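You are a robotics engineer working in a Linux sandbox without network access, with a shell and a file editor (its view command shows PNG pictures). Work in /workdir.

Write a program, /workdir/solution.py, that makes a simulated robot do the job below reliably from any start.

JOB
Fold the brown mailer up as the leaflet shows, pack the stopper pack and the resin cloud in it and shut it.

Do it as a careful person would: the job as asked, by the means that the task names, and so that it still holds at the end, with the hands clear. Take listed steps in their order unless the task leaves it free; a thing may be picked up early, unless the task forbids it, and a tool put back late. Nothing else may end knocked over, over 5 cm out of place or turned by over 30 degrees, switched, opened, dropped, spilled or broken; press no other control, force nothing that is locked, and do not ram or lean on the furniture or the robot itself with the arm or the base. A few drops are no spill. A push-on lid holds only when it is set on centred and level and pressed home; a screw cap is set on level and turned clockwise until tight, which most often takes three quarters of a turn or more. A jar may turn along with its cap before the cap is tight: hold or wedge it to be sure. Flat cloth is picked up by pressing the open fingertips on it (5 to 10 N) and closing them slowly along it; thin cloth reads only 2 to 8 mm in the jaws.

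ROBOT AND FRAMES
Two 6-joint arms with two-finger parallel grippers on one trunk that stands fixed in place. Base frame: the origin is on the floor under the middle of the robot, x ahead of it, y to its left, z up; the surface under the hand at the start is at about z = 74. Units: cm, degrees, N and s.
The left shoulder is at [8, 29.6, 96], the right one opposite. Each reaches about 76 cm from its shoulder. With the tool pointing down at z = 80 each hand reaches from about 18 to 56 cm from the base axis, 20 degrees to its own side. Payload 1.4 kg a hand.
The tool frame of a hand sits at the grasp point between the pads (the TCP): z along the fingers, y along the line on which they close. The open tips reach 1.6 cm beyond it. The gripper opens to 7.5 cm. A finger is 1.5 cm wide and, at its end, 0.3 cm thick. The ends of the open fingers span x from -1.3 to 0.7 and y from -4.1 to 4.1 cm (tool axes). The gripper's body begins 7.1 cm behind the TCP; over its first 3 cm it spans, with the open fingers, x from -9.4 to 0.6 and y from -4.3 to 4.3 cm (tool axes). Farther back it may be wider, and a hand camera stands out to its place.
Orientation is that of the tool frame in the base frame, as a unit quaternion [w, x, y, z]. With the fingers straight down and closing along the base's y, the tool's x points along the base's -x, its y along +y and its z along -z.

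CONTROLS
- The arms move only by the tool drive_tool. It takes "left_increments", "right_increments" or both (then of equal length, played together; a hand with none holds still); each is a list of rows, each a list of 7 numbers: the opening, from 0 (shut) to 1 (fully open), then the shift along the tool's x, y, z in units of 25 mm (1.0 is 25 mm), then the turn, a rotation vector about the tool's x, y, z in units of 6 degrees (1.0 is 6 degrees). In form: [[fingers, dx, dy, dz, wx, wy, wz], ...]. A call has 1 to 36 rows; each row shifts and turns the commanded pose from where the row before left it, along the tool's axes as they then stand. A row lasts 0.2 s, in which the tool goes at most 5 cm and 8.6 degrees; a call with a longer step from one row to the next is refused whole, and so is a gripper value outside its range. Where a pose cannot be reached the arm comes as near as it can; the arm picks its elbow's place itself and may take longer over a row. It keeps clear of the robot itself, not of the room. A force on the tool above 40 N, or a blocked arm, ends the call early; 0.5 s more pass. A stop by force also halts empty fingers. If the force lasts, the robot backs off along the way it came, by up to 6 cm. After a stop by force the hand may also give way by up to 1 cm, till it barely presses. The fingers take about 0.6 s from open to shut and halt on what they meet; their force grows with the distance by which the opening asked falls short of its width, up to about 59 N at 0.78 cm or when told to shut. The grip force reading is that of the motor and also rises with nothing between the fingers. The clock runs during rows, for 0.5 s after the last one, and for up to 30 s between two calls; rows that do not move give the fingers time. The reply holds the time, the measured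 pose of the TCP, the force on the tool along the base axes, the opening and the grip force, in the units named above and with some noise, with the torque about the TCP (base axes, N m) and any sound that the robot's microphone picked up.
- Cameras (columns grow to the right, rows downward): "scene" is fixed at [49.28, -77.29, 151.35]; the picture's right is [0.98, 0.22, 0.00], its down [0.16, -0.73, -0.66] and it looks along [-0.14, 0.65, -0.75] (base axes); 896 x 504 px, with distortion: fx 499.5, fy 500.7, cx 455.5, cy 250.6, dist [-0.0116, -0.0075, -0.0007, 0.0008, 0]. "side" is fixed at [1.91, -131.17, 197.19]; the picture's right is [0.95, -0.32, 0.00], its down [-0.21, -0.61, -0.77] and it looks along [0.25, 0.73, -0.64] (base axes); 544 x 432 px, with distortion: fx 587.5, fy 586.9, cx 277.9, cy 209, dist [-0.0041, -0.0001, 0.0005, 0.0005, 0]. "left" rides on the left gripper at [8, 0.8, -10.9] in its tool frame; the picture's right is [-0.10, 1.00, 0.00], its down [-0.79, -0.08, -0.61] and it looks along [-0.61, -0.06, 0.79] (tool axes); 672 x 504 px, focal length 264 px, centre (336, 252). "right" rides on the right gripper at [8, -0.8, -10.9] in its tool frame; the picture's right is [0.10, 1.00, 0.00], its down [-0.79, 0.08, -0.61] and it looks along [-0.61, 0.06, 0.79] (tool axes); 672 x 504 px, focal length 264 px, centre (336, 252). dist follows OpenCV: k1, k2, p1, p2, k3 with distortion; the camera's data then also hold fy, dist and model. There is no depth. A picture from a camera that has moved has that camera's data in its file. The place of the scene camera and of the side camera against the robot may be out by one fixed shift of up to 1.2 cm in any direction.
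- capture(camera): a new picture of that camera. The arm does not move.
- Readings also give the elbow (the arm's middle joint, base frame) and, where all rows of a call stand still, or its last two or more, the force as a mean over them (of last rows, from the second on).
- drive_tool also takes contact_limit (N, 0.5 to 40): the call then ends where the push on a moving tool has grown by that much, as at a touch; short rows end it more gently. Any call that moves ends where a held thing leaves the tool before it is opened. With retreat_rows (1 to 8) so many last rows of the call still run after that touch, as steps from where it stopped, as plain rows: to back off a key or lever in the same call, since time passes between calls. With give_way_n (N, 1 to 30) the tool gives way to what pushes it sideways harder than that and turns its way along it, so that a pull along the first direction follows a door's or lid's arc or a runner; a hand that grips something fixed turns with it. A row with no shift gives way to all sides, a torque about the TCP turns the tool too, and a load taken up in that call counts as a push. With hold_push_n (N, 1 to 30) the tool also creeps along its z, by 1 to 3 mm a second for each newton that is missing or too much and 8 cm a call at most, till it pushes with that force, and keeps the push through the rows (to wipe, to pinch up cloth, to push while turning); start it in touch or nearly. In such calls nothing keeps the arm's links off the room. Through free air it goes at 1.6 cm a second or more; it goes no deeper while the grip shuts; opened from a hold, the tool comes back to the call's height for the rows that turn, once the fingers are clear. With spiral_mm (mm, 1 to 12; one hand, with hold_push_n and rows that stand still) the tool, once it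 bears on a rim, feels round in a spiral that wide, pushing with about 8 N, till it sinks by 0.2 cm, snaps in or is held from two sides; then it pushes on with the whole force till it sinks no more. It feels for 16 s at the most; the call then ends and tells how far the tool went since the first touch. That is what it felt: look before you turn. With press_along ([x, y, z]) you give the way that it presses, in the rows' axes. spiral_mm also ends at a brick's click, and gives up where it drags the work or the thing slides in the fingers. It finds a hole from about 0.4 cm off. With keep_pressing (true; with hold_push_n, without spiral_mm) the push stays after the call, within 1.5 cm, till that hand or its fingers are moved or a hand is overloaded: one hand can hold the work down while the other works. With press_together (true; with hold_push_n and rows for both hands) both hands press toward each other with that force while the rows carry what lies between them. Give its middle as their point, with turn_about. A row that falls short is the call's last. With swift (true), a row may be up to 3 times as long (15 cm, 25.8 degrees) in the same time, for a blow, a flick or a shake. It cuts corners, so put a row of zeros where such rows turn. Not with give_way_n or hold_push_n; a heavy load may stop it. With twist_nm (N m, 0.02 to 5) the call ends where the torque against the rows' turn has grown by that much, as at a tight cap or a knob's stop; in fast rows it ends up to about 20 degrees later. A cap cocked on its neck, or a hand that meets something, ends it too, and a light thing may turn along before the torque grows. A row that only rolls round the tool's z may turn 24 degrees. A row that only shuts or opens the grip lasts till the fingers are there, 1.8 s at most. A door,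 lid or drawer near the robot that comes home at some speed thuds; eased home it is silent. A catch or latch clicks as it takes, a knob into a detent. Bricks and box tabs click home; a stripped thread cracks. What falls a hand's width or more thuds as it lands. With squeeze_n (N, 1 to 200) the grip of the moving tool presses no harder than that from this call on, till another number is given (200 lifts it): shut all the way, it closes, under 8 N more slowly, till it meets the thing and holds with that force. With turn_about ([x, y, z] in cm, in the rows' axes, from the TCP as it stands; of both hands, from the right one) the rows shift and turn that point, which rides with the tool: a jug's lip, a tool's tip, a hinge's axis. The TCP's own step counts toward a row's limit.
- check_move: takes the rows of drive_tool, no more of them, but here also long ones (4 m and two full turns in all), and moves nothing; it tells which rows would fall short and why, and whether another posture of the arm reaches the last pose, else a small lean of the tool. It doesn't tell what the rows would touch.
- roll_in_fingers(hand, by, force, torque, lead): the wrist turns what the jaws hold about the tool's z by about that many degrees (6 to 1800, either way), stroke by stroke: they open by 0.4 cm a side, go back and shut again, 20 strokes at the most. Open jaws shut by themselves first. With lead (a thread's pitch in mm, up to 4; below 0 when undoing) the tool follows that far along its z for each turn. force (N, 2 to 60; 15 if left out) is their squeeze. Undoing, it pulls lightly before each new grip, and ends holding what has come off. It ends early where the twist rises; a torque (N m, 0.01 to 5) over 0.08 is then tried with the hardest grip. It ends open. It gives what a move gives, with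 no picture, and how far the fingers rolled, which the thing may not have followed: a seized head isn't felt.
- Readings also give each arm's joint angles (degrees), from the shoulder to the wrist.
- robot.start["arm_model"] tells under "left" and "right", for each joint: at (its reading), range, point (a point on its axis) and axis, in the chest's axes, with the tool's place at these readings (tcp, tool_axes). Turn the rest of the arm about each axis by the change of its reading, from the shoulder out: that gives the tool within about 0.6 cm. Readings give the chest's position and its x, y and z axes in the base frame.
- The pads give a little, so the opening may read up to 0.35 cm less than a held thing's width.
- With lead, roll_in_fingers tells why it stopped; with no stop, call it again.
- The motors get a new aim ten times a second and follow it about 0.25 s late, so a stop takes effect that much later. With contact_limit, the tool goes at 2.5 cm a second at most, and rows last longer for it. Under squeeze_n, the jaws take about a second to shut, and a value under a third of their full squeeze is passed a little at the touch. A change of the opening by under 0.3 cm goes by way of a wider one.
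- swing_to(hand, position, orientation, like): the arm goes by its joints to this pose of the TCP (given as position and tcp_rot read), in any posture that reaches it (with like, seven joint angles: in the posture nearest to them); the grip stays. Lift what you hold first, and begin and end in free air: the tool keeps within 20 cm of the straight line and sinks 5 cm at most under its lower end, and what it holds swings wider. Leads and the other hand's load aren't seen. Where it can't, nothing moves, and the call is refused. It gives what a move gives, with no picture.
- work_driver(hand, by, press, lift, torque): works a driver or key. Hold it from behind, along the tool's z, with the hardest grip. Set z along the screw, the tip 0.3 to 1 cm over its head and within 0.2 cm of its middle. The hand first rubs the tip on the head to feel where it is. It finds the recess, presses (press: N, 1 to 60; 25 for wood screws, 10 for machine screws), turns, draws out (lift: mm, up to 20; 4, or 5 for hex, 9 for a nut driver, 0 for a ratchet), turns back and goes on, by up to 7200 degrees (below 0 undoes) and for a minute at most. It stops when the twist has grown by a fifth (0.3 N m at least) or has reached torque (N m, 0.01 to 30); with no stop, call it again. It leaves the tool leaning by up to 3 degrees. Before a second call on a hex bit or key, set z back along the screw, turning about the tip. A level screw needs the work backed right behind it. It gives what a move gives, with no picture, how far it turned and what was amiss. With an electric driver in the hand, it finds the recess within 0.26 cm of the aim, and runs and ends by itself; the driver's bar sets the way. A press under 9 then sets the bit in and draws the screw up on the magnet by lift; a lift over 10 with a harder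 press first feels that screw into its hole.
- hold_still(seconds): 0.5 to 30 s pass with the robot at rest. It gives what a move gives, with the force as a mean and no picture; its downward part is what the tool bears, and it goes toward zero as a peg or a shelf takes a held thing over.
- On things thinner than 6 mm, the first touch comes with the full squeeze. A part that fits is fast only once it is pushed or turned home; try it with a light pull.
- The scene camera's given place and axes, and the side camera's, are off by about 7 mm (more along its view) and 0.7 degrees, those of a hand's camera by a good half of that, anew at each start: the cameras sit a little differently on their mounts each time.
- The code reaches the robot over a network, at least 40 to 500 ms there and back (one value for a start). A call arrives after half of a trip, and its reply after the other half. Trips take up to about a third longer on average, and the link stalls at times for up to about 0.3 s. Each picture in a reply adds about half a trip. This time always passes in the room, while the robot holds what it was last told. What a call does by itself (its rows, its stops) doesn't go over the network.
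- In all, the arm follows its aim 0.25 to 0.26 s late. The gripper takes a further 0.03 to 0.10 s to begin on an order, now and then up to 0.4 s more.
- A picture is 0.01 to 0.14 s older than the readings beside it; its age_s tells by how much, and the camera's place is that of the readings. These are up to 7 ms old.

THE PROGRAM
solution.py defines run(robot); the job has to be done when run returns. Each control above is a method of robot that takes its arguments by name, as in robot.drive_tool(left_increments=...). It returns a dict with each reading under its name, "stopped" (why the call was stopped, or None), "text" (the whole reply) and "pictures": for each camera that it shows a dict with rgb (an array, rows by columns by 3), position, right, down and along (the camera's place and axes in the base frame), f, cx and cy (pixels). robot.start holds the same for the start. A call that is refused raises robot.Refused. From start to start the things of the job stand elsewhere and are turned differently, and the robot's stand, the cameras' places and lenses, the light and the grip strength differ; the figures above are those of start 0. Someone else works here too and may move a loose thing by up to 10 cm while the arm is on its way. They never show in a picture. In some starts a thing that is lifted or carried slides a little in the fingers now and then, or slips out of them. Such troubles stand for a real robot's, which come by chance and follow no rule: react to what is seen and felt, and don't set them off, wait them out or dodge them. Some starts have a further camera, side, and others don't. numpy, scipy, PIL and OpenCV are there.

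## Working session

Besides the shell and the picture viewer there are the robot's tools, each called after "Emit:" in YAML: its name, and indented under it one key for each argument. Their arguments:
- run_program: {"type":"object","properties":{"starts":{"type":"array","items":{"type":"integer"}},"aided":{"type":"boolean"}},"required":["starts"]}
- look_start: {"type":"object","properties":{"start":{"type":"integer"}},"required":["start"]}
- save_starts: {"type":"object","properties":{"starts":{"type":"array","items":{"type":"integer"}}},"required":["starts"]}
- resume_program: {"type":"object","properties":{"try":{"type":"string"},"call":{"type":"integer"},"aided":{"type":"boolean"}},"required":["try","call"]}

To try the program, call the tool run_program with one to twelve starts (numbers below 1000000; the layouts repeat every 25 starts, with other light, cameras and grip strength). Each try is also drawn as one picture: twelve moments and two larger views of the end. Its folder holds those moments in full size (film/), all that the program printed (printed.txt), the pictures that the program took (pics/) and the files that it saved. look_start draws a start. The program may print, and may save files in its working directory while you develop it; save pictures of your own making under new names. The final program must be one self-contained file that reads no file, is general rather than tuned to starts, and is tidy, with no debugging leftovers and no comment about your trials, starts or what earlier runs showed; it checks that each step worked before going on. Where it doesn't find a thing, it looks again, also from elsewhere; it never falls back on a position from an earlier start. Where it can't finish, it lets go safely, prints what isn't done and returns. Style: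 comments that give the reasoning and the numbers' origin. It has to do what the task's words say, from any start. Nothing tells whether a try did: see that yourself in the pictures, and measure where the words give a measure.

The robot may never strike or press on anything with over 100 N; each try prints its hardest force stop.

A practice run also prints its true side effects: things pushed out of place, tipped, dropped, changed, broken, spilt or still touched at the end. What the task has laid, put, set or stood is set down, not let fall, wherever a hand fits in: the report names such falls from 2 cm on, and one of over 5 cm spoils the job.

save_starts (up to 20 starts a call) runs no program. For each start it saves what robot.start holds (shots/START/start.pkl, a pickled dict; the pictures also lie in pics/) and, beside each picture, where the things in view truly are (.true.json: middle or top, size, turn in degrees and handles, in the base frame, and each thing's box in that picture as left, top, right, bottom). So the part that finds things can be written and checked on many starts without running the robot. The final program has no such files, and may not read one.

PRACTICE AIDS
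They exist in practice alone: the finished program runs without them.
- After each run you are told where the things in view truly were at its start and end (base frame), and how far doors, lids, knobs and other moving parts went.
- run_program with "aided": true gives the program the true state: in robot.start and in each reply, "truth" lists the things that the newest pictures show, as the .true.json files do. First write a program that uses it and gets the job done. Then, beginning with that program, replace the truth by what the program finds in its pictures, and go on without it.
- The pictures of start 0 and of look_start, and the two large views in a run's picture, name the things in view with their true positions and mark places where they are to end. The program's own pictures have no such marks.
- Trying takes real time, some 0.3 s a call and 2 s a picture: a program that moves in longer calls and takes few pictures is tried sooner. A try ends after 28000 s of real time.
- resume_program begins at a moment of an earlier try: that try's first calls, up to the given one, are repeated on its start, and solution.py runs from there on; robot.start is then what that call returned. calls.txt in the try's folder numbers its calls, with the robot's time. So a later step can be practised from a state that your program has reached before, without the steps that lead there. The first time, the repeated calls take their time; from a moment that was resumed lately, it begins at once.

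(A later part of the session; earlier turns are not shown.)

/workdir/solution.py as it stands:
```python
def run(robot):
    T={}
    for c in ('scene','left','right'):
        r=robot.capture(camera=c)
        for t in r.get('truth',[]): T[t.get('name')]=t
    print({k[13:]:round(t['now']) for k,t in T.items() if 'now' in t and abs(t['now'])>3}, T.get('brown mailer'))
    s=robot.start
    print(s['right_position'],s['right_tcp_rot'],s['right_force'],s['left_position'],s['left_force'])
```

Emit:
resume_program:
  try: "093_start1012"
  call: 156
  aided: true

```text
start 1012: the program ran to its end; ended at 624 s after 75 calls; force stops 0; side effects: mailer front is still touched; picture: runs/097_start1012/film.png
truly, at the start (base frame, cm): brown mailer middle [43.4, 8.9, 74.2], turned -106.0 degrees; stopper pack middle [51.1, -15.8, 75.0], turned 36.0 degrees; brown mailer inside top [43.8, 8.8, 74.3], turned -106.0 degrees; resin cloud middle [41.8, 35.0, 74.9], turned 140.0 degrees; brown mailer right inner wall middle [38.1, -9.2, 74.2], turned to -0.0 degrees (shut 90.0, open 0.0); brown mailer right wall top middle [39.0, -6.0, 74.2], turned to -0.0 degrees (shut 90.0, open 0.0); brown mailer right outer wall middle [40.0, -2.6, 74.2], turned to 0.0 degrees (shut 90.0, open 0.0); brown mailer right front ear middle [32.5, 0.9, 74.2], turned to -0.0 degrees (shut 90.0, open 0.0); brown mailer right back ear middle [48.2, -3.7, 74.2], turned to -0.0 degrees (shut 90.0, open 0.0); brown mailer front wall middle [35.4, 11.2, 74.2], turned to -0.0 degrees (shut 90.0, open 0.0); brown mailer left front ear middle [38.6, 21.5, 74.2], turned to -0.0 degrees (shut 90.0, open 0.0); brown mailer right lid wing middle [56.3, -5.3, 74.2], turned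 to -0.0 degrees (shut 90.0, open 0.0); brown mailer back wall middle [51.4, 6.6, 74.2], turned to -0.0 degrees (shut 90.0, open 0.0); brown mailer left outer wall middle [46.7, 20.4, 74.2], turned to 0.0 degrees (shut 90.0, open 0.0); brown mailer left wall top middle [47.7, 23.8, 74.2], turned to -0.0 degrees (shut 90.0, open 0.0); brown mailer left inner wall middle [48.7, 27.0, 74.2], turned to -0.0 degrees (shut 90.0, open 0.0)
truly, at the end (base frame, cm): brown mailer middle [46.6, -0.1, 74.1], turned -83.0 degrees; stopper pack middle [61.0, -26.6, 75.0], turned 3.0 degrees; brown mailer inside top [47.0, -0.1, 74.3], turned -83.0 degrees; resin cloud middle [43.1, 42.1, 74.9], turned -162.0 degrees; brown mailer right front ear middle [44.7, -8.8, 77.1], turned to 91.9 degrees (shut 90.0, open 0.0); brown mailer front wall middle [41.5, -0.7, 77.3], turned to 90.4 degrees (shut 90.0, open 0.0); brown mailer right back ear middle [51.6, -8.1, 77.7], turned to 89.5 degrees (shut 90.0, open 0.0); brown mailer right outer wall middle [48.0, -12.0, 74.2], turned to 0.1 degrees (shut 90.0, open 0.0); brown mailer left lid wing middle [54.6, 10.8, 84.7], turned to -8.1 degrees (shut 90.0, open 0.0); brown mailer left inner wall middle [44.4, 18.6, 74.2], turned to 0.3 degrees (shut 90.0, open 0.0); brown mailer left wall top middle [44.8, 15.3, 74.2], turned to -0.4 degrees (shut 90.0, open 0.0); brown mailer right wall top middle [48.4, -15.5, 74.2], turned to 0.8 degrees (shut 90.0, open 0.0); brown mailer left back ear middle [49.7, 8.6, 77.7], turned to 93.5 degrees (shut 90.0, open 0.0); brown mailer left front ear middle [42.8, 7.9, 77.1], turned to 91.7 degrees (shut 90.0, open 0.0); brown mailer back wall middle [52.8, 0.6, 77.1], turned to 70.2 degrees (shut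 90.0, open 0.0); brown mailer left outer wall middle [45.2, 11.8, 74.2], turned to 0.4 degrees (shut 90.0, open 0.0)
truly, parts that move: brown mailer right inner wall turns from 90 (shut) to 0 (open) degrees: -0 at the start, -0 to 1 on the way, 0.8 at the end; brown mailer right wall top turns from 90 (shut) to 0 (open) degrees: -0 at the start, -0 to 1 on the way, 0.8 at the end; brown mailer right outer wall turns from 90 (shut) to 0 (open) degrees: 0 at the start, 0 to 0.1 on the way, 0.1 at the end; brown mailer right front ear turns from 90 (shut) to 0 (open) degrees: -0 at the start, -0.3 to 158.1 on the way, 91.9 at the end; brown mailer right back ear turns from 90 (shut) to 0 (open) degrees: -0 at the start, -0.6 to 154.5 on the way, 89.5 at the end; brown mailer front wall turns from 90 (shut) to 0 (open) degrees: -0 at the start, -0 to 90.5 on the way, 90.4 at the end; brown mailer left front ear turns from 90 (shut) to 0 (open) degrees: -0 at the start, -1.2 to 157.9 on the way, 91.7 at the end; brown mailer right lid wing turns from 90 (shut) to 0 (open) degrees: -0 at the start, -0 to 1.2 on the way, 1.1 at the end
```

```bash
cd /workdir && ./lw 097/1012 | grep -v "^ *$" | cut -c1-140 | grep "==\|back" | head -30; ./fin; python3 exp/lint.py; cp -r src src_v11; cp solution.py final_b.py
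```

```text
157 l [10 -6.1 8.1] [0.1 -0.3 0.1] F [3 -2 1] g 4.0 x=46.9 y=1.2 z=74.1 yaw=-59 tilt=0 back=80 backEL=-4 front=84 wingL=-13
163 r [17 -3 13] [0.1 0.1 -0.3] F [-1 -5 0] g 7.5 x=45.9 y=0.1 yaw=-84 back=78
== fold backER 0
166 r [5.4 3.7 0.9] [0.3 -0.3 -0.3] F [3 -5 2] g 0.0 x=46.5 back=66 backER=118
168 r [14.1 0.5 4.1] [-0.1 0.1 -0.4] F [0 4 -4] g 0.0 backER=68
170 46.3 -0.2 -84 err 0.7 -0.2 -1 backER:70~1(67) m 279/302
== fold backER 1
179 l [6.8 5 10.6] [-0.3 0 0.5] F [0 4 3] g 0.2 back=87 lid=3
184 r [5.4 3.7 0.9] [0.1 -0.3 -0.4] F [2 -6 3] g 0.0 backER=154
186 r [14.1 0.5 4.1] [-0.1 0.2 -0.5] F [0 3 -4] g 0.0 backER=90
188 45.4 -0.7 -84 err 0.5 -0.3 -1 tilt 1 backER:90~3(90) m 246/250
== fold frontER 0
192 l [10 -6.2 8.1] [-0.3 -0.1 0.1] F [-1 4 0] g 4.0 back=81
203 r [5.6 -3.5 3 ] [0.4 0.2 -0.4] F [2 7 -2] g 0.0 x=46.2 back=78 frontER=158
== fold backEL 0
219 l [5.4 3.7 0.9] [-0.3 -0.1 0.2] F [2 -3 1] g 0.0 back=74 backEL=161
221 l [14.1 0.5 4.1] [-0.3 0.3 -0.1] F [-1 3 -4] g 0.0 back=70 backEL=94
223 46.4 -0.3 -84 err 0.2 -0.1 -1 backEL:96~3(94) m 212/223
== fold frontEL 0
  2375  14932 116418 solution.py
unused ['run']
undefined {'why'}
long []
undocumented ['__init__', '__init__', '__init__', '__init__', 'steps', 'act', 'act', 'act', 'act', 'scoop', 'roll', 'act', 'act', 'act', 'act']
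```

Emit:
run_program:
  starts: [1013,1037,1041,1028,1044,1045,1049,1033,1048,1046,1050,1030]

```text
start 1013: the program ran to its end; ended at 994 s after 399 calls; force stops 0; side effects: none; picture: runs/098_start1013/film.png
truly, at the start (base frame, cm): brown mailer middle [47.3, -7.7, 74.1], turned -101.0 degrees; stopper pack middle [42.9, -22.7, 75.3], turned -6.0 degrees; brown mailer inside top [47.7, -7.7, 74.3], turned -101.0 degrees; resin cloud middle [70.4, 22.3, 74.9], turned 56.0 degrees; brown mailer right front ear middle [37.2, -16.7, 74.2], turned to -0.0 degrees (shut 90.0, open 0.0); brown mailer right wall top middle [44.3, -22.9, 74.1], turned to 0.0 degrees (shut 90.0, open 0.0); brown mailer right inner wall middle [43.6, -26.2, 74.1], turned to 0.0 degrees (shut 90.0, open 0.0); brown mailer right outer wall middle [45.0, -19.4, 74.1], turned to -0.0 degrees (shut 90.0, open 0.0); brown mailer left front ear middle [41.3, 4.4, 74.1], turned to -0.0 degrees (shut 90.0, open 0.0); brown mailer front wall middle [39.2, -6.1, 74.2], turned to -0.0 degrees (shut 90.0, open 0.0); brown mailer left wall top middle [50.2, 7.5, 74.1], turned to 0.0 degrees (shut 90.0, open 0.0); brown mailer right back ear middle [53.2, -19.8, 74.2], turned to -0.0 degrees (shut 90.0, open 0.0); brown mailer left inner wall middle [50.9, 10.9, 74.1], turned to 0.0 degrees (shut 90.0, open 0.0); brown mailer left outer wall middle [49.6, 4.1, 74.1], turned to -0.0 degrees (shut 90.0, open 0.0); brown mailer back wall middle [55.4, -9.3, 74.1], turned to -0.0 degrees (shut 90.0, open 0.0); brown mailer right lid wing middle [61.5, -20.6, 74.1], turned to 0.0 degrees (shut 90.0, open 0.0)
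truly, at the end (base frame, cm): brown mailer middle [48.5, -2.1, 74.1], turned -116.0 degrees; stopper pack middle [47.3, -5.6, 75.3], turned -31.0 degrees; brown mailer inside top [48.8, -2.3, 74.3], turned -116.0 degrees; resin cloud middle [50.3, 0.2, 75.2], turned -24.0 degrees; brown mailer right wall top middle [44.7, -9.8, 80.5], turned to 80.4 degrees (shut 90.0, open 0.0); brown mailer right front ear middle [42.1, -8.5, 77.2], turned to 89.5 degrees (shut 90.0, open 0.0); brown mailer right outer wall middle [44.6, -10.1, 77.3], turned to 89.6 degrees (shut 90.0, open 0.0); brown mailer right inner wall middle [44.9, -9.5, 77.5], turned to 98.8 degrees (shut 90.0, open 0.0); brown mailer right lid wing middle [45.2, -9.1, 77.9], turned to 90.3 degrees (shut 90.0, open 0.0); brown mailer right back ear middle [47.3, -11.0, 77.1], turned to 89.5 degrees (shut 90.0, open 0.0); brown mailer left front ear middle [49.6, 6.8, 77.2], turned to 89.5 degrees (shut 90.0, open 0.0); brown mailer lid middle [48.5, -2.1, 80.2], turned to 91.4 degrees (shut 90.0, open 0.0); brown mailer front wall middle [43.8, 0.1, 77.3], turned to 89.1 degrees (shut 90.0, open 0.0); brown mailer left wall top middle [52.2, 5.5, 80.5], turned to 79.2 degrees (shut 90.0, open 0.0); brown mailer tuck flap middle [44.1, 0.0, 77.2], turned to 88.2 degrees (shut 90.0, open 0.0); brown mailer left outer wall middle [52.3, 5.8, 77.3], turned to 89.7 degrees (shut 90.0, open 0.0)
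truly, parts that move: brown mailer right front ear turns from 90 (shut) to 0 (open) degrees: -0 at the start, -6.7 to 155 on the way, 89.5 at the end; brown mailer right wall top turns from 90 (shut) to 0 (open) degrees: 0 at the start, -0.1 to 99.7 on the way, 80.4 at the end; brown mailer right inner wall turns from 90 (shut) to 0 (open) degrees: 0 at the start, 0 to 109.3 on the way, 98.8 at the end; brown mailer right outer wall turns from 90 (shut) to 0 (open) degrees: -0 at the start, -0.6 to 90.4 on the way, 89.6 at the end; brown mailer left front ear turns from 90 (shut) to 0 (open) degrees: -0 at the start, -6.7 to 163.9 on the way, 89.5 at the end; brown mailer front wall turns from 90 (shut) to 0 (open) degrees: -0 at the start, -0 to 139.7 on the way, 89.1 at the end; brown mailer left wall top turns from 90 (shut) to 0 (open) degrees: 0 at the start, -0.6 to 92 on the way, 79.2 at the end; brown mailer right back ear turns from 90 (shut) to 0 (open) degrees: -0 at the start, -6.1 to 153 on the way, 89.5 at the end
The mailer is folded, packed and shut.

start 1037: the program ran to its end; ended at 1058 s after 396 calls; force stops 0; side effects: none; picture: runs/098_start1037/film.png
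truly, at the start (base frame, cm): brown mailer middle [43.4, 8.9, 74.2], turned -106.0 degrees; stopper pack middle [51.1, -15.8, 75.0], turned 36.0 degrees; brown mailer inside top [43.8, 8.8, 74.3], turned -106.0 degrees; resin cloud middle [41.8, 35.0, 74.9], turned 140.0 degrees; brown mailer left front ear middle [38.6, 21.5, 74.2], turned to -0.0 degrees (shut 90.0, open 0.0); brown mailer front wall middle [35.4, 11.2, 74.2], turned to -0.0 degrees (shut 90.0, open 0.0); long gold ray middle [40.9, -50.7, 74.6], turned 93.0 degrees; brown mailer left outer wall middle [46.7, 20.4, 74.2], turned to 0.0 degrees (shut 90.0, open 0.0); brown mailer left wall top middle [47.7, 23.8, 74.2], turned to -0.0 degrees (shut 90.0, open 0.0); brown mailer left inner wall middle [48.7, 27.0, 74.2], turned to -0.0 degrees (shut 90.0, open 0.0); long gold ray middle [46.1, -50.7, 74.6], turned 88.0 degrees; round mirror middle [52.5, -38.0, 74.7], turned -90.0 degrees; long gold ray middle [51.0, -50.7, 74.6], turned 91.0 degrees; brown mailer right front ear middle [32.5, 0.9, 74.2], turned to -0.0 degrees (shut 90.0, open 0.0); brown mailer left back ear middle [54.2, 16.9, 74.2], turned to -0.0 degrees (shut 90.0, open 0.0); brown mailer back wall middle [51.4, 6.6, 74.2], turned to -0.0 degrees (shut 90.0, open 0.0)
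truly, at the end (base frame, cm): brown mailer middle [45.5, 2.8, 74.1], turned -104.0 degrees; stopper pack middle [45.4, -1.1, 75.3], turned -15.0 degrees; resin cloud middle [46.9, 5.6, 75.2], turned 168.0 degrees; brown mailer left front ear middle [44.7, 11.8, 77.2], turned to 89.5 degrees (shut 90.0, open 0.0); brown mailer right wall top middle [43.4, -5.5, 80.5], turned to 80.9 degrees (shut 90.0, open 0.0); brown mailer left wall top middle [47.6, 11.1, 80.5], turned to 80.2 degrees (shut 90.0, open 0.0); brown mailer right front ear middle [40.6, -4.7, 77.2], turned to 89.5 degrees (shut 90.0, open 0.0); brown mailer right outer wall middle [43.3, -5.8, 77.3], turned to 89.6 degrees (shut 90.0, open 0.0); brown mailer right inner wall middle [43.5, -5.1, 77.5], turned to 98.4 degrees (shut 90.0, open 0.0); brown mailer left outer wall middle [47.6, 11.4, 77.3], turned to 89.6 degrees (shut 90.0, open 0.0); brown mailer front wall middle [40.5, 4.1, 77.3], turned to 89.1 degrees (shut 90.0, open 0.0); brown mailer right lid wing middle [43.8, -4.7, 77.9], turned to 89.9 degrees (shut 90.0, open 0.0); brown mailer left inner wall middle [47.5, 10.7, 77.5], turned to 99.0 degrees (shut 90.0, open 0.0); brown mailer left lid wing middle [47.5, 10.1, 77.9], turned to 92.9 degrees (shut 90.0, open 0.0); brown mailer tuck flap middle [40.7, 4.0, 77.2], turned to 88.3 degrees (shut 90.0, open 0.0); long gold ray middle [40.9, -50.7, 74.6], turned 93.0 degrees
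truly, parts that move: brown mailer left front ear turns from 90 (shut) to 0 (open) degrees: -0 at the start, -8.4 to 161.5 on the way, 89.5 at the end; brown mailer front wall turns from 90 (shut) to 0 (open) degrees: -0 at the start, -0 to 140.6 on the way, 89.1 at the end; brown mailer left outer wall turns from 90 (shut) to 0 (open) degrees: 0 at the start, 0 to 90.5 on the way, 89.6 at the end; brown mailer left wall top turns from 90 (shut) to 0 (open) degrees: -0 at the start, -0.5 to 94.9 on the way, 80.2 at the end; brown mailer left inner wall turns from 90 (shut) to 0 (open) degrees: -0 at the start, -0 to 110 on the way, 99 at the end; brown mailer right front ear turns from 90 (shut) to 0 (open) degrees: -0 at the start, -8.4 to 154 on the way, 89.5 at the end; brown mailer left back ear turns from 90 (shut) to 0 (open) degrees: -0 at the start, -18.3 to 155.8 on the way, 89.4 at the end; brown mailer back wall turns from 90 (shut) to 0 (open) degrees: -0 at the start, -0.3 to 138 on the way, 91.2 at the end
The mailer is folded, packed and shut.

start 1041: the program ran to its end; ended at 968 s after 351 calls; force stops 0; side effects: none; picture: runs/098_start1041/film.png
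truly, at the start (base frame, cm): brown mailer middle [45.2, 15.1, 74.1], turned -121.0 degrees; stopper pack middle [41.5, -23.1, 75.0], turned 38.0 degrees; brown mailer inside top [45.5, 14.9, 74.3], turned -121.0 degrees; resin cloud middle [60.4, 48.5, 74.9], turned 44.0 degrees; brown mailer front wall middle [38.1, 19.4, 74.1], turned to 0.0 degrees (shut 90.0, open 0.0); brown mailer right inner wall middle [35.4, -1.1, 74.1], turned to -0.0 degrees (shut 90.0, open 0.0); brown mailer left front ear middle [43.7, 28.5, 74.1], turned to -0.0 degrees (shut 90.0, open 0.0); brown mailer right wall top middle [37.2, 1.8, 74.1], turned to -0.0 degrees (shut 90.0, open 0.0); brown mailer right outer wall middle [39.0, 4.8, 74.1], turned to -0.0 degrees (shut 90.0, open 0.0); brown mailer right front ear middle [32.6, 10.1, 74.1], turned to -0.0 degrees (shut 90.0, open 0.0); brown mailer left outer wall middle [51.3, 25.4, 74.1], turned to -0.0 degrees (shut 90.0, open 0.0); brown mailer left wall top middle [53.1, 28.4, 74.1], turned to -0.0 degrees (shut 90.0, open 0.0); brown mailer right back ear middle [46.6, 1.7, 74.1], turned to 0.0 degrees (shut 90.0, open 0.0); brown mailer left inner wall middle [54.9, 31.3, 74.1], turned to -0.0 degrees (shut 90.0, open 0.0); brown mailer back wall middle [52.3, 10.8, 74.1], turned to -0.0 degrees (shut 90.0, open 0.0); brown mailer left back ear middle [57.7, 20.1, 74.1], turned to 0.0 degrees (shut 90.0, open 0.0)
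truly, at the end (base frame, cm): brown mailer middle [49.0, 6.0, 74.1], turned -70.0 degrees; stopper pack middle [50.5, 3.2, 75.3], turned 16.0 degrees; resin cloud middle [47.5, 9.5, 75.2], turned 22.0 degrees; brown mailer left wall top middle [46.1, 14.0, 80.5], turned to 81.0 degrees (shut 90.0, open 0.0); brown mailer left front ear middle [43.3, 13.0, 77.2], turned to 89.6 degrees (shut 90.0, open 0.0); brown mailer left outer wall middle [46.0, 14.3, 77.3], turned to 89.6 degrees (shut 90.0, open 0.0); brown mailer left inner wall middle [46.3, 13.7, 77.5], turned to 98.3 degrees (shut 90.0, open 0.0); brown mailer left lid wing middle [46.6, 13.3, 77.9], turned to 91.0 degrees (shut 90.0, open 0.0); long gold ray middle [40.9, -45.7, 74.6], turned 93.0 degrees; brown mailer left back ear middle [48.8, 15.0, 77.1], turned to 89.5 degrees (shut 90.0, open 0.0); long gold ray middle [46.1, -45.7, 74.6], turned 88.0 degrees; round mirror middle [52.5, -33.0, 74.7], turned -90.0 degrees; brown mailer front wall middle [44.1, 4.2, 77.3], turned to 88.4 degrees (shut 90.0, open 0.0); brown mailer tuck flap middle [44.4, 4.3, 77.2], turned to 88.1 degrees (shut 90.0, open 0.0); brown mailer lid middle [49.1, 6.0, 80.2], turned to 91.5 degrees (shut 90.0, open 0.0); long gold ray middle [51.0, -45.7, 74.6], turned 91.0 degrees
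truly, parts that move: brown mailer front wall turns from 90 (shut) to 0 (open) degrees: 0 at the start, 0 to 140.4 on the way, 88.4 at the end; brown mailer right inner wall turns from 90 (shut) to 0 (open) degrees: -0 at the start, -0 to 109.1 on the way, 98.9 at the end; brown mailer left front ear turns from 90 (shut) to 0 (open) degrees: -0 at the start, -8 to 159.1 on the way, 89.6 at the end; brown mailer right wall top turns from 90 (shut) to 0 (open) degrees: -0 at the start, -0.2 to 97.8 on the way, 80.8 at the end; brown mailer right outer wall turns from 90 (shut) to 0 (open) degrees: -0 at the start, -0.6 to 90.4 on the way, 89.6 at the end; brown mailer right front ear turns from 90 (shut) to 0 (open) degrees: -0 at the start, -8 to 161.6 on the way, 89.4 at the end; brown mailer left outer wall turns from 90 (shut) to 0 (open) degrees: -0 at the start, -0.1 to 90.4 on the way, 89.6 at the end; brown mailer left wall top turns from 90 (shut) to 0 (open) degrees: -0 at the start, -0.1 to 94.1 on the way, 81 at the end
The mailer is folded, packed and shut.

start 1028: the program ran to its end; ended at 1334 s after 441 calls; force stops 0; side effects: none; picture: runs/098_start1028/film.png
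truly, at the start (base frame, cm): brown mailer middle [41.8, 30.9, 74.1], turned -25.0 degrees; stopper pack middle [54.5, 6.9, 75.0], turned 42.0 degrees; brown mailer inside top [41.9, 31.3, 74.3], turned -25.0 degrees; resin cloud middle [15.2, 49.8, 74.9], turned -90.0 degrees; brown mailer left inner wall middle [24.7, 39.1, 74.1], turned to -0.0 degrees (shut 90.0, open 0.0); brown mailer left lid wing middle [39.8, 50.1, 74.1], turned to 0.0 degrees (shut 90.0, open 0.0); brown mailer left back ear middle [35.5, 42.9, 74.1], turned to 0.0 degrees (shut 90.0, open 0.0); brown mailer left wall top middle [27.8, 37.6, 74.1], turned to -0.0 degrees (shut 90.0, open 0.0); brown mailer left outer wall middle [30.9, 36.1, 74.1], turned to -0.0 degrees (shut 90.0, open 0.0); brown mailer lid middle [48.8, 45.8, 74.1], turned to -0.0 degrees (shut 90.0, open 0.0); brown mailer tuck flap middle [52.2, 52.8, 74.1], turned to -0.0 degrees (shut 90.0, open 0.0); brown mailer left front ear middle [28.5, 28.2, 74.1], turned to -0.0 degrees (shut 90.0, open 0.0); brown mailer back wall middle [45.3, 38.4, 74.1], turned to -0.0 degrees (shut 90.0, open 0.0)
truly, at the end (base frame, cm): brown mailer middle [51.0, 9.8, 74.1], turned -65.0 degrees; stopper pack middle [50.4, 12.8, 75.3], turned 25.0 degrees; brown mailer inside top [51.3, 9.9, 74.3], turned -65.0 degrees; resin cloud middle [53.0, 7.0, 75.2], turned -156.0 degrees; brown mailer left wall top middle [47.4, 17.5, 80.5], turned to 80.8 degrees (shut 90.0, open 0.0); brown mailer left front ear middle [44.8, 16.3, 77.2], turned to 89.5 degrees (shut 90.0, open 0.0); brown mailer left outer wall middle [47.3, 17.8, 77.3], turned to 89.6 degrees (shut 90.0, open 0.0); brown mailer left inner wall middle [47.6,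 17.2, 77.5], turned to 98.5 degrees (shut 90.0, open 0.0); brown mailer left lid wing middle [47.9, 16.8, 77.9], turned to 91.1 degrees (shut 90.0, open 0.0); brown mailer left back ear middle [50.0, 18.7, 77.1], turned to 89.5 degrees (shut 90.0, open 0.0); brown mailer front wall middle [46.2, 7.6, 77.3], turned to 89.1 degrees (shut 90.0, open 0.0); brown mailer tuck flap middle [46.5, 7.7, 77.2], turned to 88.2 degrees (shut 90.0, open 0.0); brown mailer lid middle [51.0, 9.8, 80.2], turned to 91.4 degrees (shut 90.0, open 0.0); brown mailer back wall middle [55.6, 11.9, 77.3], turned to 91.2 degrees (shut 90.0, open 0.0); brown mailer right wall top middle [54.5, 2.0, 80.5], turned to 81.3 degrees (shut 90.0, open 0.0); brown mailer right front ear middle [51.8, 0.8, 77.2], turned to 89.5 degrees (shut 90.0, open 0.0)
truly, parts that move: brown mailer left inner wall turns from 90 (shut) to 0 (open) degrees: -0 at the start, -0 to 108.9 on the way, 98.5 at the end; brown mailer left lid wing turns from 90 (shut) to 0 (open) degrees: 0 at the start, -18.6 to 172 on the way, 91.1 at the end; brown mailer left back ear turns from 90 (shut) to 0 (open) degrees: 0 at the start, -15.5 to 155.6 on the way, 89.5 at the end; brown mailer left wall top turns from 90 (shut) to 0 (open) degrees: -0 at the start, -0.3 to 97.7 on the way, 80.8 at the end; brown mailer left outer wall turns from 90 (shut) to 0 (open) degrees: -0 at the start, -0.1 to 90.4 on the way, 89.6 at the end; brown mailer lid turns from 90 (shut) to 0 (open) degrees: -0 at the start, -2.2 to 91.5 on the way, 91.4 at the end; brown mailer tuck flap turns from 90 (shut) to 0 (open) degrees: -0 at the start, -0 to 119.4 on the way, 88.2 at the end; brown mailer left front ear turns from 90 (shut) to 0 (open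) degrees: -0 at the start, -13 to 161.9 on the way, 89.5 at the end
The mailer is folded, packed and shut.

start 1044: the program ran to its end; ended at 1119 s after 451 calls; force stops 0; side effects: none; picture: runs/098_start1044/film.png
truly, at the start (base frame, cm): brown mailer middle [42.9, 29.2, 74.2], turned -4.0 degrees; stopper pack middle [65.5, 14.4, 75.0], turned 109.0 degrees; brown mailer inside top [42.9, 29.6, 74.3], turned -4.0 degrees; resin cloud middle [19.7, 52.7, 74.9], turned -164.0 degrees; brown mailer left back ear middle [32.8, 38.2, 74.2], turned to -0.0 degrees (shut 90.0, open 0.0); brown mailer left wall top middle [27.5, 30.4, 74.2], turned to -0.0 degrees (shut 90.0, open 0.0); brown mailer left outer wall middle [30.9, 30.1, 74.2], turned to -0.0 degrees (shut 90.0, open 0.0); brown mailer left inner wall middle [24.1, 30.7, 74.2], turned to -0.0 degrees (shut 90.0, open 0.0); brown mailer left lid wing middle [34.2, 46.4, 74.2], turned to -0.0 degrees (shut 90.0, open 0.0); brown mailer back wall middle [43.5, 37.5, 74.2], turned to -0.1 degrees (shut 90.0, open 0.0); brown mailer left front ear middle [31.6, 21.9, 74.2], turned to -0.0 degrees (shut 90.0, open 0.0); brown mailer lid middle [44.1, 45.6, 74.2], turned to 0.0 degrees (shut 90.0, open 0.0); brown mailer front wall middle [42.3, 21.0, 74.2], turned to -0.0 degrees (shut 90.0, open 0.0); brown mailer tuck flap middle [44.7, 53.4, 74.2], turned to 0.0 degrees (shut 90.0, open 0.0); brown mailer right back ear middle [54.2, 36.6, 74.2], turned to -0.0 degrees (shut 90.0, open 0.0); brown mailer right lid wing middle [54.1, 44.9, 74.2], turned to -0.0 degrees (shut 90.0, open 0.0)
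truly, at the end (base frame, cm): brown mailer middle [54.0, 16.0, 74.1], turned -58.0 degrees; stopper pack middle [52.5, 19.0, 75.3], turned -147.0 degrees; brown mailer inside top [54.4, 16.2, 74.3], turned -58.0 degrees; resin cloud middle [56.1, 13.8, 75.2], turned -142.0 degrees; brown mailer left wall top middle [49.5, 23.2, 80.5], turned to 79.5 degrees (shut 90.0, open 0.0); brown mailer left front ear middle [47.0, 21.6, 77.2], turned to 89.5 degrees (shut 90.0, open 0.0); brown mailer left outer wall middle [49.4, 23.5, 77.3], turned to 89.6 degrees (shut 90.0, open 0.0); brown mailer left inner wall middle [49.7, 22.9, 77.5], turned to 99.7 degrees (shut 90.0, open 0.0); brown mailer left lid wing middle [50.1, 22.6, 77.9], turned to 90.0 degrees (shut 90.0, open 0.0); brown mailer left back ear middle [51.9, 24.7, 77.1], turned to 89.5 degrees (shut 90.0, open 0.0); brown mailer front wall middle [49.6, 13.2, 77.3], turned to 89.1 degrees (shut 90.0, open 0.0); brown mailer tuck flap middle [49.9, 13.4, 77.2], turned to 88.1 degrees (shut 90.0, open 0.0); brown mailer lid middle [54.1, 16.0, 80.2], turned to 91.4 degrees (shut 90.0, open 0.0); brown mailer back wall middle [58.3, 18.7, 77.3], turned to 91.2 degrees (shut 90.0, open 0.0); brown mailer right wall top middle [58.5, 8.7, 80.5], turned to 81.2 degrees (shut 90.0, open 0.0); brown mailer right front ear middle [56.0, 7.2, 77.2], turned to 89.5 degrees (shut 90.0, open 0.0)
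truly, parts that move: brown mailer left back ear turns from 90 (shut) to 0 (open) degrees: -0 at the start, -16.6 to 154.9 on the way, 89.5 at the end; brown mailer left wall top turns from 90 (shut) to 0 (open) degrees: -0 at the start, -0.5 to 93.6 on the way, 79.5 at the end; brown mailer left outer wall turns from 90 (shut) to 0 (open) degrees: -0 at the start, -0.1 to 90.4 on the way, 89.6 at the end; brown mailer left inner wall turns from 90 (shut) to 0 (open) degrees: -0 at the start, -0 to 110.1 on the way, 99.7 at the end; brown mailer left lid wing turns from 90 (shut) to 0 (open) degrees: -0 at the start, -0 to 172 on the way, 90 at the end; brown mailer back wall turns from 90 (shut) to 0 (open) degrees: -0.1 at the start, -0.5 to 140.8 on the way, 91.2 at the end; brown mailer left front ear turns from 90 (shut) to 0 (open) degrees: -0 at the start, -7.4 to 165.5 on the way, 89.5 at the end; brown mailer lid turns from 90 (shut) to 0 (open) degrees: 0 at the start, -1.6 to 91.5 on the way, 91.4 at the end
The mailer is folded, packed and shut.

start 1045: the program ran to its end; ended at 1049 s after 389 calls; force stops 0; side effects: none; picture: runs/098_start1045/film.png
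truly, at the start (base frame, cm): brown mailer middle [32.9, 18.0, 74.1], turned -38.0 degrees; stopper pack middle [53.7, -5.9, 75.0], turned 179.0 degrees; brown mailer inside top [33.1, 18.3, 74.3], turned -38.0 degrees; resin cloud middle [19.7, 46.2, 74.9], turned -151.0 degrees; brown mailer left lid wing middle [35.2, 37.1, 74.1], turned to 0.0 degrees (shut 90.0, open 0.0); brown mailer left back ear middle [29.5, 31.1, 74.1], turned to 0.0 degrees (shut 90.0, open 0.0); brown mailer lid middle [43.1, 30.9, 74.1], turned to -0.0 degrees (shut 90.0, open 0.0); brown mailer tuck flap middle [47.9, 37.0, 74.1], turned to -0.0 degrees (shut 90.0, open 0.0); brown mailer back wall middle [38.1, 24.6, 74.1], turned to -0.0 degrees (shut 90.0, open 0.0); brown mailer left outer wall middle [23.5, 25.5, 74.1], turned to -0.0 degrees (shut 90.0, open 0.0); brown mailer left wall top middle [20.7, 27.6, 74.1], turned to -0.0 degrees (shut 90.0, open 0.0); brown mailer left inner wall middle [18.1, 29.7, 74.1], turned to -0.0 degrees (shut 90.0, open 0.0); brown mailer right lid wing middle [50.9, 24.7, 74.1], turned to 0.0 degrees (shut 90.0, open 0.0); brown mailer right back ear middle [46.4, 17.8, 74.1], turned to 0.0 degrees (shut 90.0, open 0.0); brown mailer left front ear middle [19.4, 18.3, 74.1], turned to -0.0 degrees (shut 90.0, open 0.0); brown mailer front wall middle [27.8, 11.5, 74.1], turned to -0.0 degrees (shut 90.0, open 0.0)
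truly, at the end (base frame, cm): brown mailer middle [50.1, 6.2, 74.1], turned -69.0 degrees; stopper pack middle [49.4, 9.6, 75.3], turned -162.0 degrees; brown mailer inside top [50.4, 6.3, 74.3], turned -69.0 degrees; resin cloud middle [51.8, 3.3, 75.2], turned -161.0 degrees; brown mailer left wall top middle [47.0, 14.1, 80.5], turned to 80.8 degrees (shut 90.0, open 0.0); brown mailer left front ear middle [44.3, 13.1, 77.2], turned to 89.5 degrees (shut 90.0, open 0.0); brown mailer left outer wall middle [46.9, 14.5, 77.3], turned to 89.6 degrees (shut 90.0, open 0.0); brown mailer left inner wall middle [47.2, 13.8, 77.5], turned to 98.5 degrees (shut 90.0, open 0.0); brown mailer left lid wing middle [47.5, 13.4, 77.9], turned to 90.3 degrees (shut 90.0, open 0.0); brown mailer left back ear middle [49.7, 15.1, 77.1], turned to 89.5 degrees (shut 90.0, open 0.0); brown mailer front wall middle [45.2, 4.3, 77.3], turned to 89.1 degrees (shut 90.0, open 0.0); brown mailer tuck flap middle [45.5, 4.4, 77.2], turned to 88.2 degrees (shut 90.0, open 0.0); brown mailer lid middle [50.1, 6.2, 80.2], turned to 91.4 degrees (shut 90.0, open 0.0); brown mailer back wall middle [54.8, 8.0, 77.3], turned to 91.2 degrees (shut 90.0, open 0.0); brown mailer right front ear middle [50.4, -2.8, 77.2], turned to 89.5 degrees (shut 90.0, open 0.0); brown mailer right wall top middle [53.1, -1.8, 80.5], turned to 80.7 degrees (shut 90.0, open 0.0)
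truly, parts that move: brown mailer left lid wing turns from 90 (shut) to 0 (open) degrees: 0 at the start, -8.5 to 172 on the way, 90.3 at the end; brown mailer left back ear turns from 90 (shut) to 0 (open) degrees: 0 at the start, -16.9 to 156.7 on the way, 89.5 at the end; brown mailer lid turns from 90 (shut) to 0 (open) degrees: -0 at the start, -1.7 to 91.5 on the way, 91.4 at the end; brown mailer tuck flap turns from 90 (shut) to 0 (open) degrees: -0 at the start, -0 to 116.7 on the way, 88.2 at the end; brown mailer back wall turns from 90 (shut) to 0 (open) degrees: -0 at the start, -0.1 to 138.7 on the way, 91.2 at the end; brown mailer left outer wall turns from 90 (shut) to 0 (open) degrees: -0 at the start, -0 to 90.4 on the way, 89.6 at the end; brown mailer left wall top turns from 90 (shut) to 0 (open) degrees: -0 at the start, -0 to 95.6 on the way, 80.8 at the end; brown mailer left inner wall turns from 90 (shut) to 0 (open) degrees: -0 at the start, -0 to 109.8 on the way, 98.5 at the end
The mailer is folded, packed and shut.

start 1049: the program ran to its end; ended at 945 s after 384 calls; force stops 0; side effects: none; picture: runs/098_start1049/film.png
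truly, at the start (base frame, cm): brown mailer middle [33.3, 36.8, 74.2], turned -135.0 degrees; stopper pack middle [47.8, 4.0, 75.0], turned -137.0 degrees; brown mailer inside top [33.6, 36.6, 74.3], turned -135.0 degrees; resin cloud middle [14.7, 56.0, 74.9], turned 50.0 degrees; brown mailer right outer wall middle [24.8, 28.4, 74.2], turned to 0.0 degrees (shut 90.0, open 0.0); brown mailer right wall top middle [22.3, 26.0, 74.2], turned to -0.0 degrees (shut 90.0, open 0.0); brown mailer right front ear middle [19.9, 35.1, 74.2], turned to -0.0 degrees (shut 90.0, open 0.0); brown mailer right inner wall middle [19.9, 23.6, 74.2], turned to -0.0 degrees (shut 90.0, open 0.0); brown mailer right back ear middle [31.4, 23.5, 74.2], turned to -0.0 degrees (shut 90.0, open 0.0); brown mailer front wall middle [27.5, 42.7, 74.2], turned to -0.0 degrees (shut 90.0, open 0.0); brown mailer back wall middle [39.1, 30.9, 74.2], turned to -0.0 degrees (shut 90.0, open 0.0); brown mailer right lid wing middle [37.7, 18.1, 74.2], turned to -0.0 degrees (shut 90.0, open 0.0); brown mailer lid middle [44.9, 25.1, 74.2], turned to -0.0 degrees (shut 90.0, open 0.0); brown mailer left outer wall middle [41.8, 45.3, 74.2], turned to 0.0 degrees (shut 90.0, open 0.0); brown mailer left front ear middle [35.2, 50.2, 74.2], turned to -0.0 degrees (shut 90.0, open 0.0); brown mailer left back ear middle [46.7, 38.6, 74.2], turned to -0.0 degrees (shut 90.0, open 0.0)
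truly, at the end (base frame, cm): brown mailer middle [48.1, 6.7, 74.1], turned -70.0 degrees; stopper pack middle [49.8, 4.0, 75.3], turned -159.0 degrees; brown mailer inside top [48.5, 6.9, 74.3], turned -70.0 degrees; resin cloud middle [47.4, 9.9, 75.2], turned 19.0 degrees; brown mailer left wall top middle [45.2, 14.7, 80.5], turned to 79.5 degrees (shut 90.0, open 0.0); brown mailer left front ear middle [42.4, 13.7, 77.2], turned to 89.5 degrees (shut 90.0, open 0.0); brown mailer left outer wall middle [45.0, 15.0, 77.3], turned to 89.6 degrees (shut 90.0, open 0.0); brown mailer left inner wall middle [45.3, 14.4, 77.5], turned to 99.8 degrees (shut 90.0, open 0.0); brown mailer left lid wing middle [45.6, 14.0, 77.9], turned to 89.6 degrees (shut 90.0, open 0.0); brown mailer left back ear middle [47.8, 15.7, 77.1], turned to 89.5 degrees (shut 90.0, open 0.0); brown mailer front wall middle [43.2, 4.9, 77.3], turned to 89.1 degrees (shut 90.0, open 0.0); brown mailer tuck flap middle [43.5, 5.0, 77.2], turned to 88.1 degrees (shut 90.0, open 0.0); brown mailer lid middle [48.1, 6.8, 80.2], turned to 91.5 degrees (shut 90.0, open 0.0); brown mailer right front ear middle [48.3, -2.3, 77.2], turned to 89.5 degrees (shut 90.0, open 0.0); brown mailer back wall middle [52.9, 8.5, 77.3], turned to 91.1 degrees (shut 90.0, open 0.0); brown mailer right wall top middle [51.1, -1.3, 80.5], turned to 79.7 degrees (shut 90.0, open 0.0)
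truly, parts that move: brown mailer right outer wall turns from 90 (shut) to 0 (open) degrees: 0 at the start, 0 to 90.4 on the way, 89.6 at the end; brown mailer right wall top turns from 90 (shut) to 0 (open) degrees: -0 at the start, -0.3 to 94.2 on the way, 79.7 at the end; brown mailer right front ear turns from 90 (shut) to 0 (open) degrees: -0 at the start, -7.5 to 155.7 on the way, 89.5 at the end; brown mailer right inner wall turns from 90 (shut) to 0 (open) degrees: -0 at the start, -0 to 109.2 on the way, 99.5 at the end; brown mailer right back ear turns from 90 (shut) to 0 (open) degrees: -0 at the start, -17.1 to 147.3 on the way, 89.4 at the end; brown mailer front wall turns from 90 (shut) to 0 (open) degrees: -0 at the start, -0 to 140.1 on the way, 89.1 at the end; brown mailer back wall turns from 90 (shut) to 0 (open) degrees: -0 at the start, -0.1 to 138 on the way, 91.1 at the end; brown mailer right lid wing turns from 90 (shut) to 0 (open) degrees: -0 at the start, -20.9 to 172 on the way, 89.6 at the end
The mailer is folded, packed and shut.

start 1033: the program ran to its end; ended at 1011 s after 370 calls; force stops 0; side effects: none; picture: runs/098_start1033/film.png
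truly, at the start (base frame, cm): brown mailer middle [45.1, 5.1, 74.2], turned -112.0 degrees; stopper pack middle [35.2, -32.7, 75.0], turned 92.0 degrees; brown mailer inside top [45.5, 4.9, 74.3], turned -112.0 degrees; resin cloud middle [44.9, 32.4, 74.9], turned 169.0 degrees; brown mailer right inner wall middle [38.0, -12.4, 74.2], turned to -0.0 degrees (shut 90.0, open 0.0); brown mailer right wall top middle [39.3, -9.3, 74.2], turned to -0.0 degrees (shut 90.0, open 0.0); brown mailer right front ear middle [33.5, -1.8, 74.2], turned to -0.0 degrees (shut 90.0, open 0.0); brown mailer right outer wall middle [40.6, -6.0, 74.2], turned to 0.0 degrees (shut 90.0, open 0.0); brown mailer right back ear middle [48.6, -8.0, 74.2], turned to -0.0 degrees (shut 90.0, open 0.0); brown mailer front wall middle [37.4, 8.2, 74.2], turned to -0.0 degrees (shut 90.0, open 0.0); brown mailer left front ear middle [41.6, 18.1, 74.2], turned to -0.0 degrees (shut 90.0, open 0.0); brown mailer left outer wall middle [49.6, 16.2, 74.2], turned to 0.0 degrees (shut 90.0, open 0.0); brown mailer right lid wing middle [56.5, -10.4, 74.2], turned to -0.0 degrees (shut 90.0, open 0.0); brown mailer back wall middle [52.8, 1.9, 74.2], turned to -0.0 degrees (shut 90.0, open 0.0); brown mailer left wall top middle [51.0, 19.4, 74.2], turned to -0.0 degrees (shut 90.0, open 0.0); brown mailer left inner wall middle [52.2, 22.6, 74.2], turned to -0.0 degrees (shut 90.0, open 0.0)
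truly, at the end (base frame, cm): brown mailer middle [45.0, -1.3, 74.1], turned -74.0 degrees; stopper pack middle [46.4, -4.6, 75.3], turned -168.0 degrees; brown mailer inside top [45.4, -1.2, 74.3], turned -74.0 degrees; resin cloud middle [44.5, 1.7, 75.2], turned -163.0 degrees; brown mailer left wall top middle [42.7, 6.9, 80.5], turned to 79.9 degrees (shut 90.0, open 0.0); brown mailer right front ear middle [44.5, -10.3, 77.2], turned to 89.5 degrees (shut 90.0, open 0.0); brown mailer left front ear middle [39.9, 6.1, 77.2], turned to 89.5 degrees (shut 90.0, open 0.0); brown mailer right wall top middle [47.4, -9.5, 80.5], turned to 80.5 degrees (shut 90.0, open 0.0); brown mailer left outer wall middle [42.7, 7.2, 77.3], turned to 89.6 degrees (shut 90.0, open 0.0); brown mailer left inner wall middle [42.8, 6.5, 77.5], turned to 99.4 degrees (shut 90.0, open 0.0); brown mailer left lid wing middle [43.1, 6.1, 77.9], turned to 91.5 degrees (shut 90.0, open 0.0); brown mailer right outer wall middle [47.4, -9.8, 77.3], turned to 89.6 degrees (shut 90.0, open 0.0); brown mailer right inner wall middle [47.2, -9.1, 77.5], turned to 98.7 degrees (shut 90.0, open 0.0); brown mailer right lid wing middle [47.3, -8.7, 77.9], turned to 90.4 degrees (shut 90.0, open 0.0); brown mailer front wall middle [40.0, -2.7, 77.3], turned to 89.1 degrees (shut 90.0, open 0.0); brown mailer left back ear middle [45.5, 7.7, 77.1], turned to 89.5 degrees (shut 90.0, open 0.0)
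truly, parts that move: brown mailer right inner wall turns from 90 (shut) to 0 (open) degrees: -0 at the start, -0 to 110.5 on the way, 98.7 at the end; brown mailer right wall top turns from 90 (shut) to 0 (open) degrees: -0 at the start, -0.1 to 99.3 on the way, 80.5 at the end; brown mailer right front ear turns from 90 (shut) to 0 (open) degrees: -0 at the start, -6.4 to 162.1 on the way, 89.5 at the end; brown mailer right outer wall turns from 90 (shut) to 0 (open) degrees: 0 at the start, -0.9 to 90.4 on the way, 89.6 at the end; brown mailer right back ear turns from 90 (shut) to 0 (open) degrees: -0 at the start, -4.1 to 153 on the way, 89.4 at the end; brown mailer front wall turns from 90 (shut) to 0 (open) degrees: -0 at the start, -0 to 139.3 on the way, 89.1 at the end; brown mailer left front ear turns from 90 (shut) to 0 (open) degrees: -0 at the start, -6.4 to 156 on the way, 89.5 at the end; brown mailer left outer wall turns from 90 (shut) to 0 (open) degrees: 0 at the start, -0.1 to 90.4 on the way, 89.6 at the end
The mailer is folded, packed and shut.

start 1048: the program ran to its end; ended at 1038 s after 393 calls; force stops 0; side effects: none; picture: runs/098_start1048/film.png
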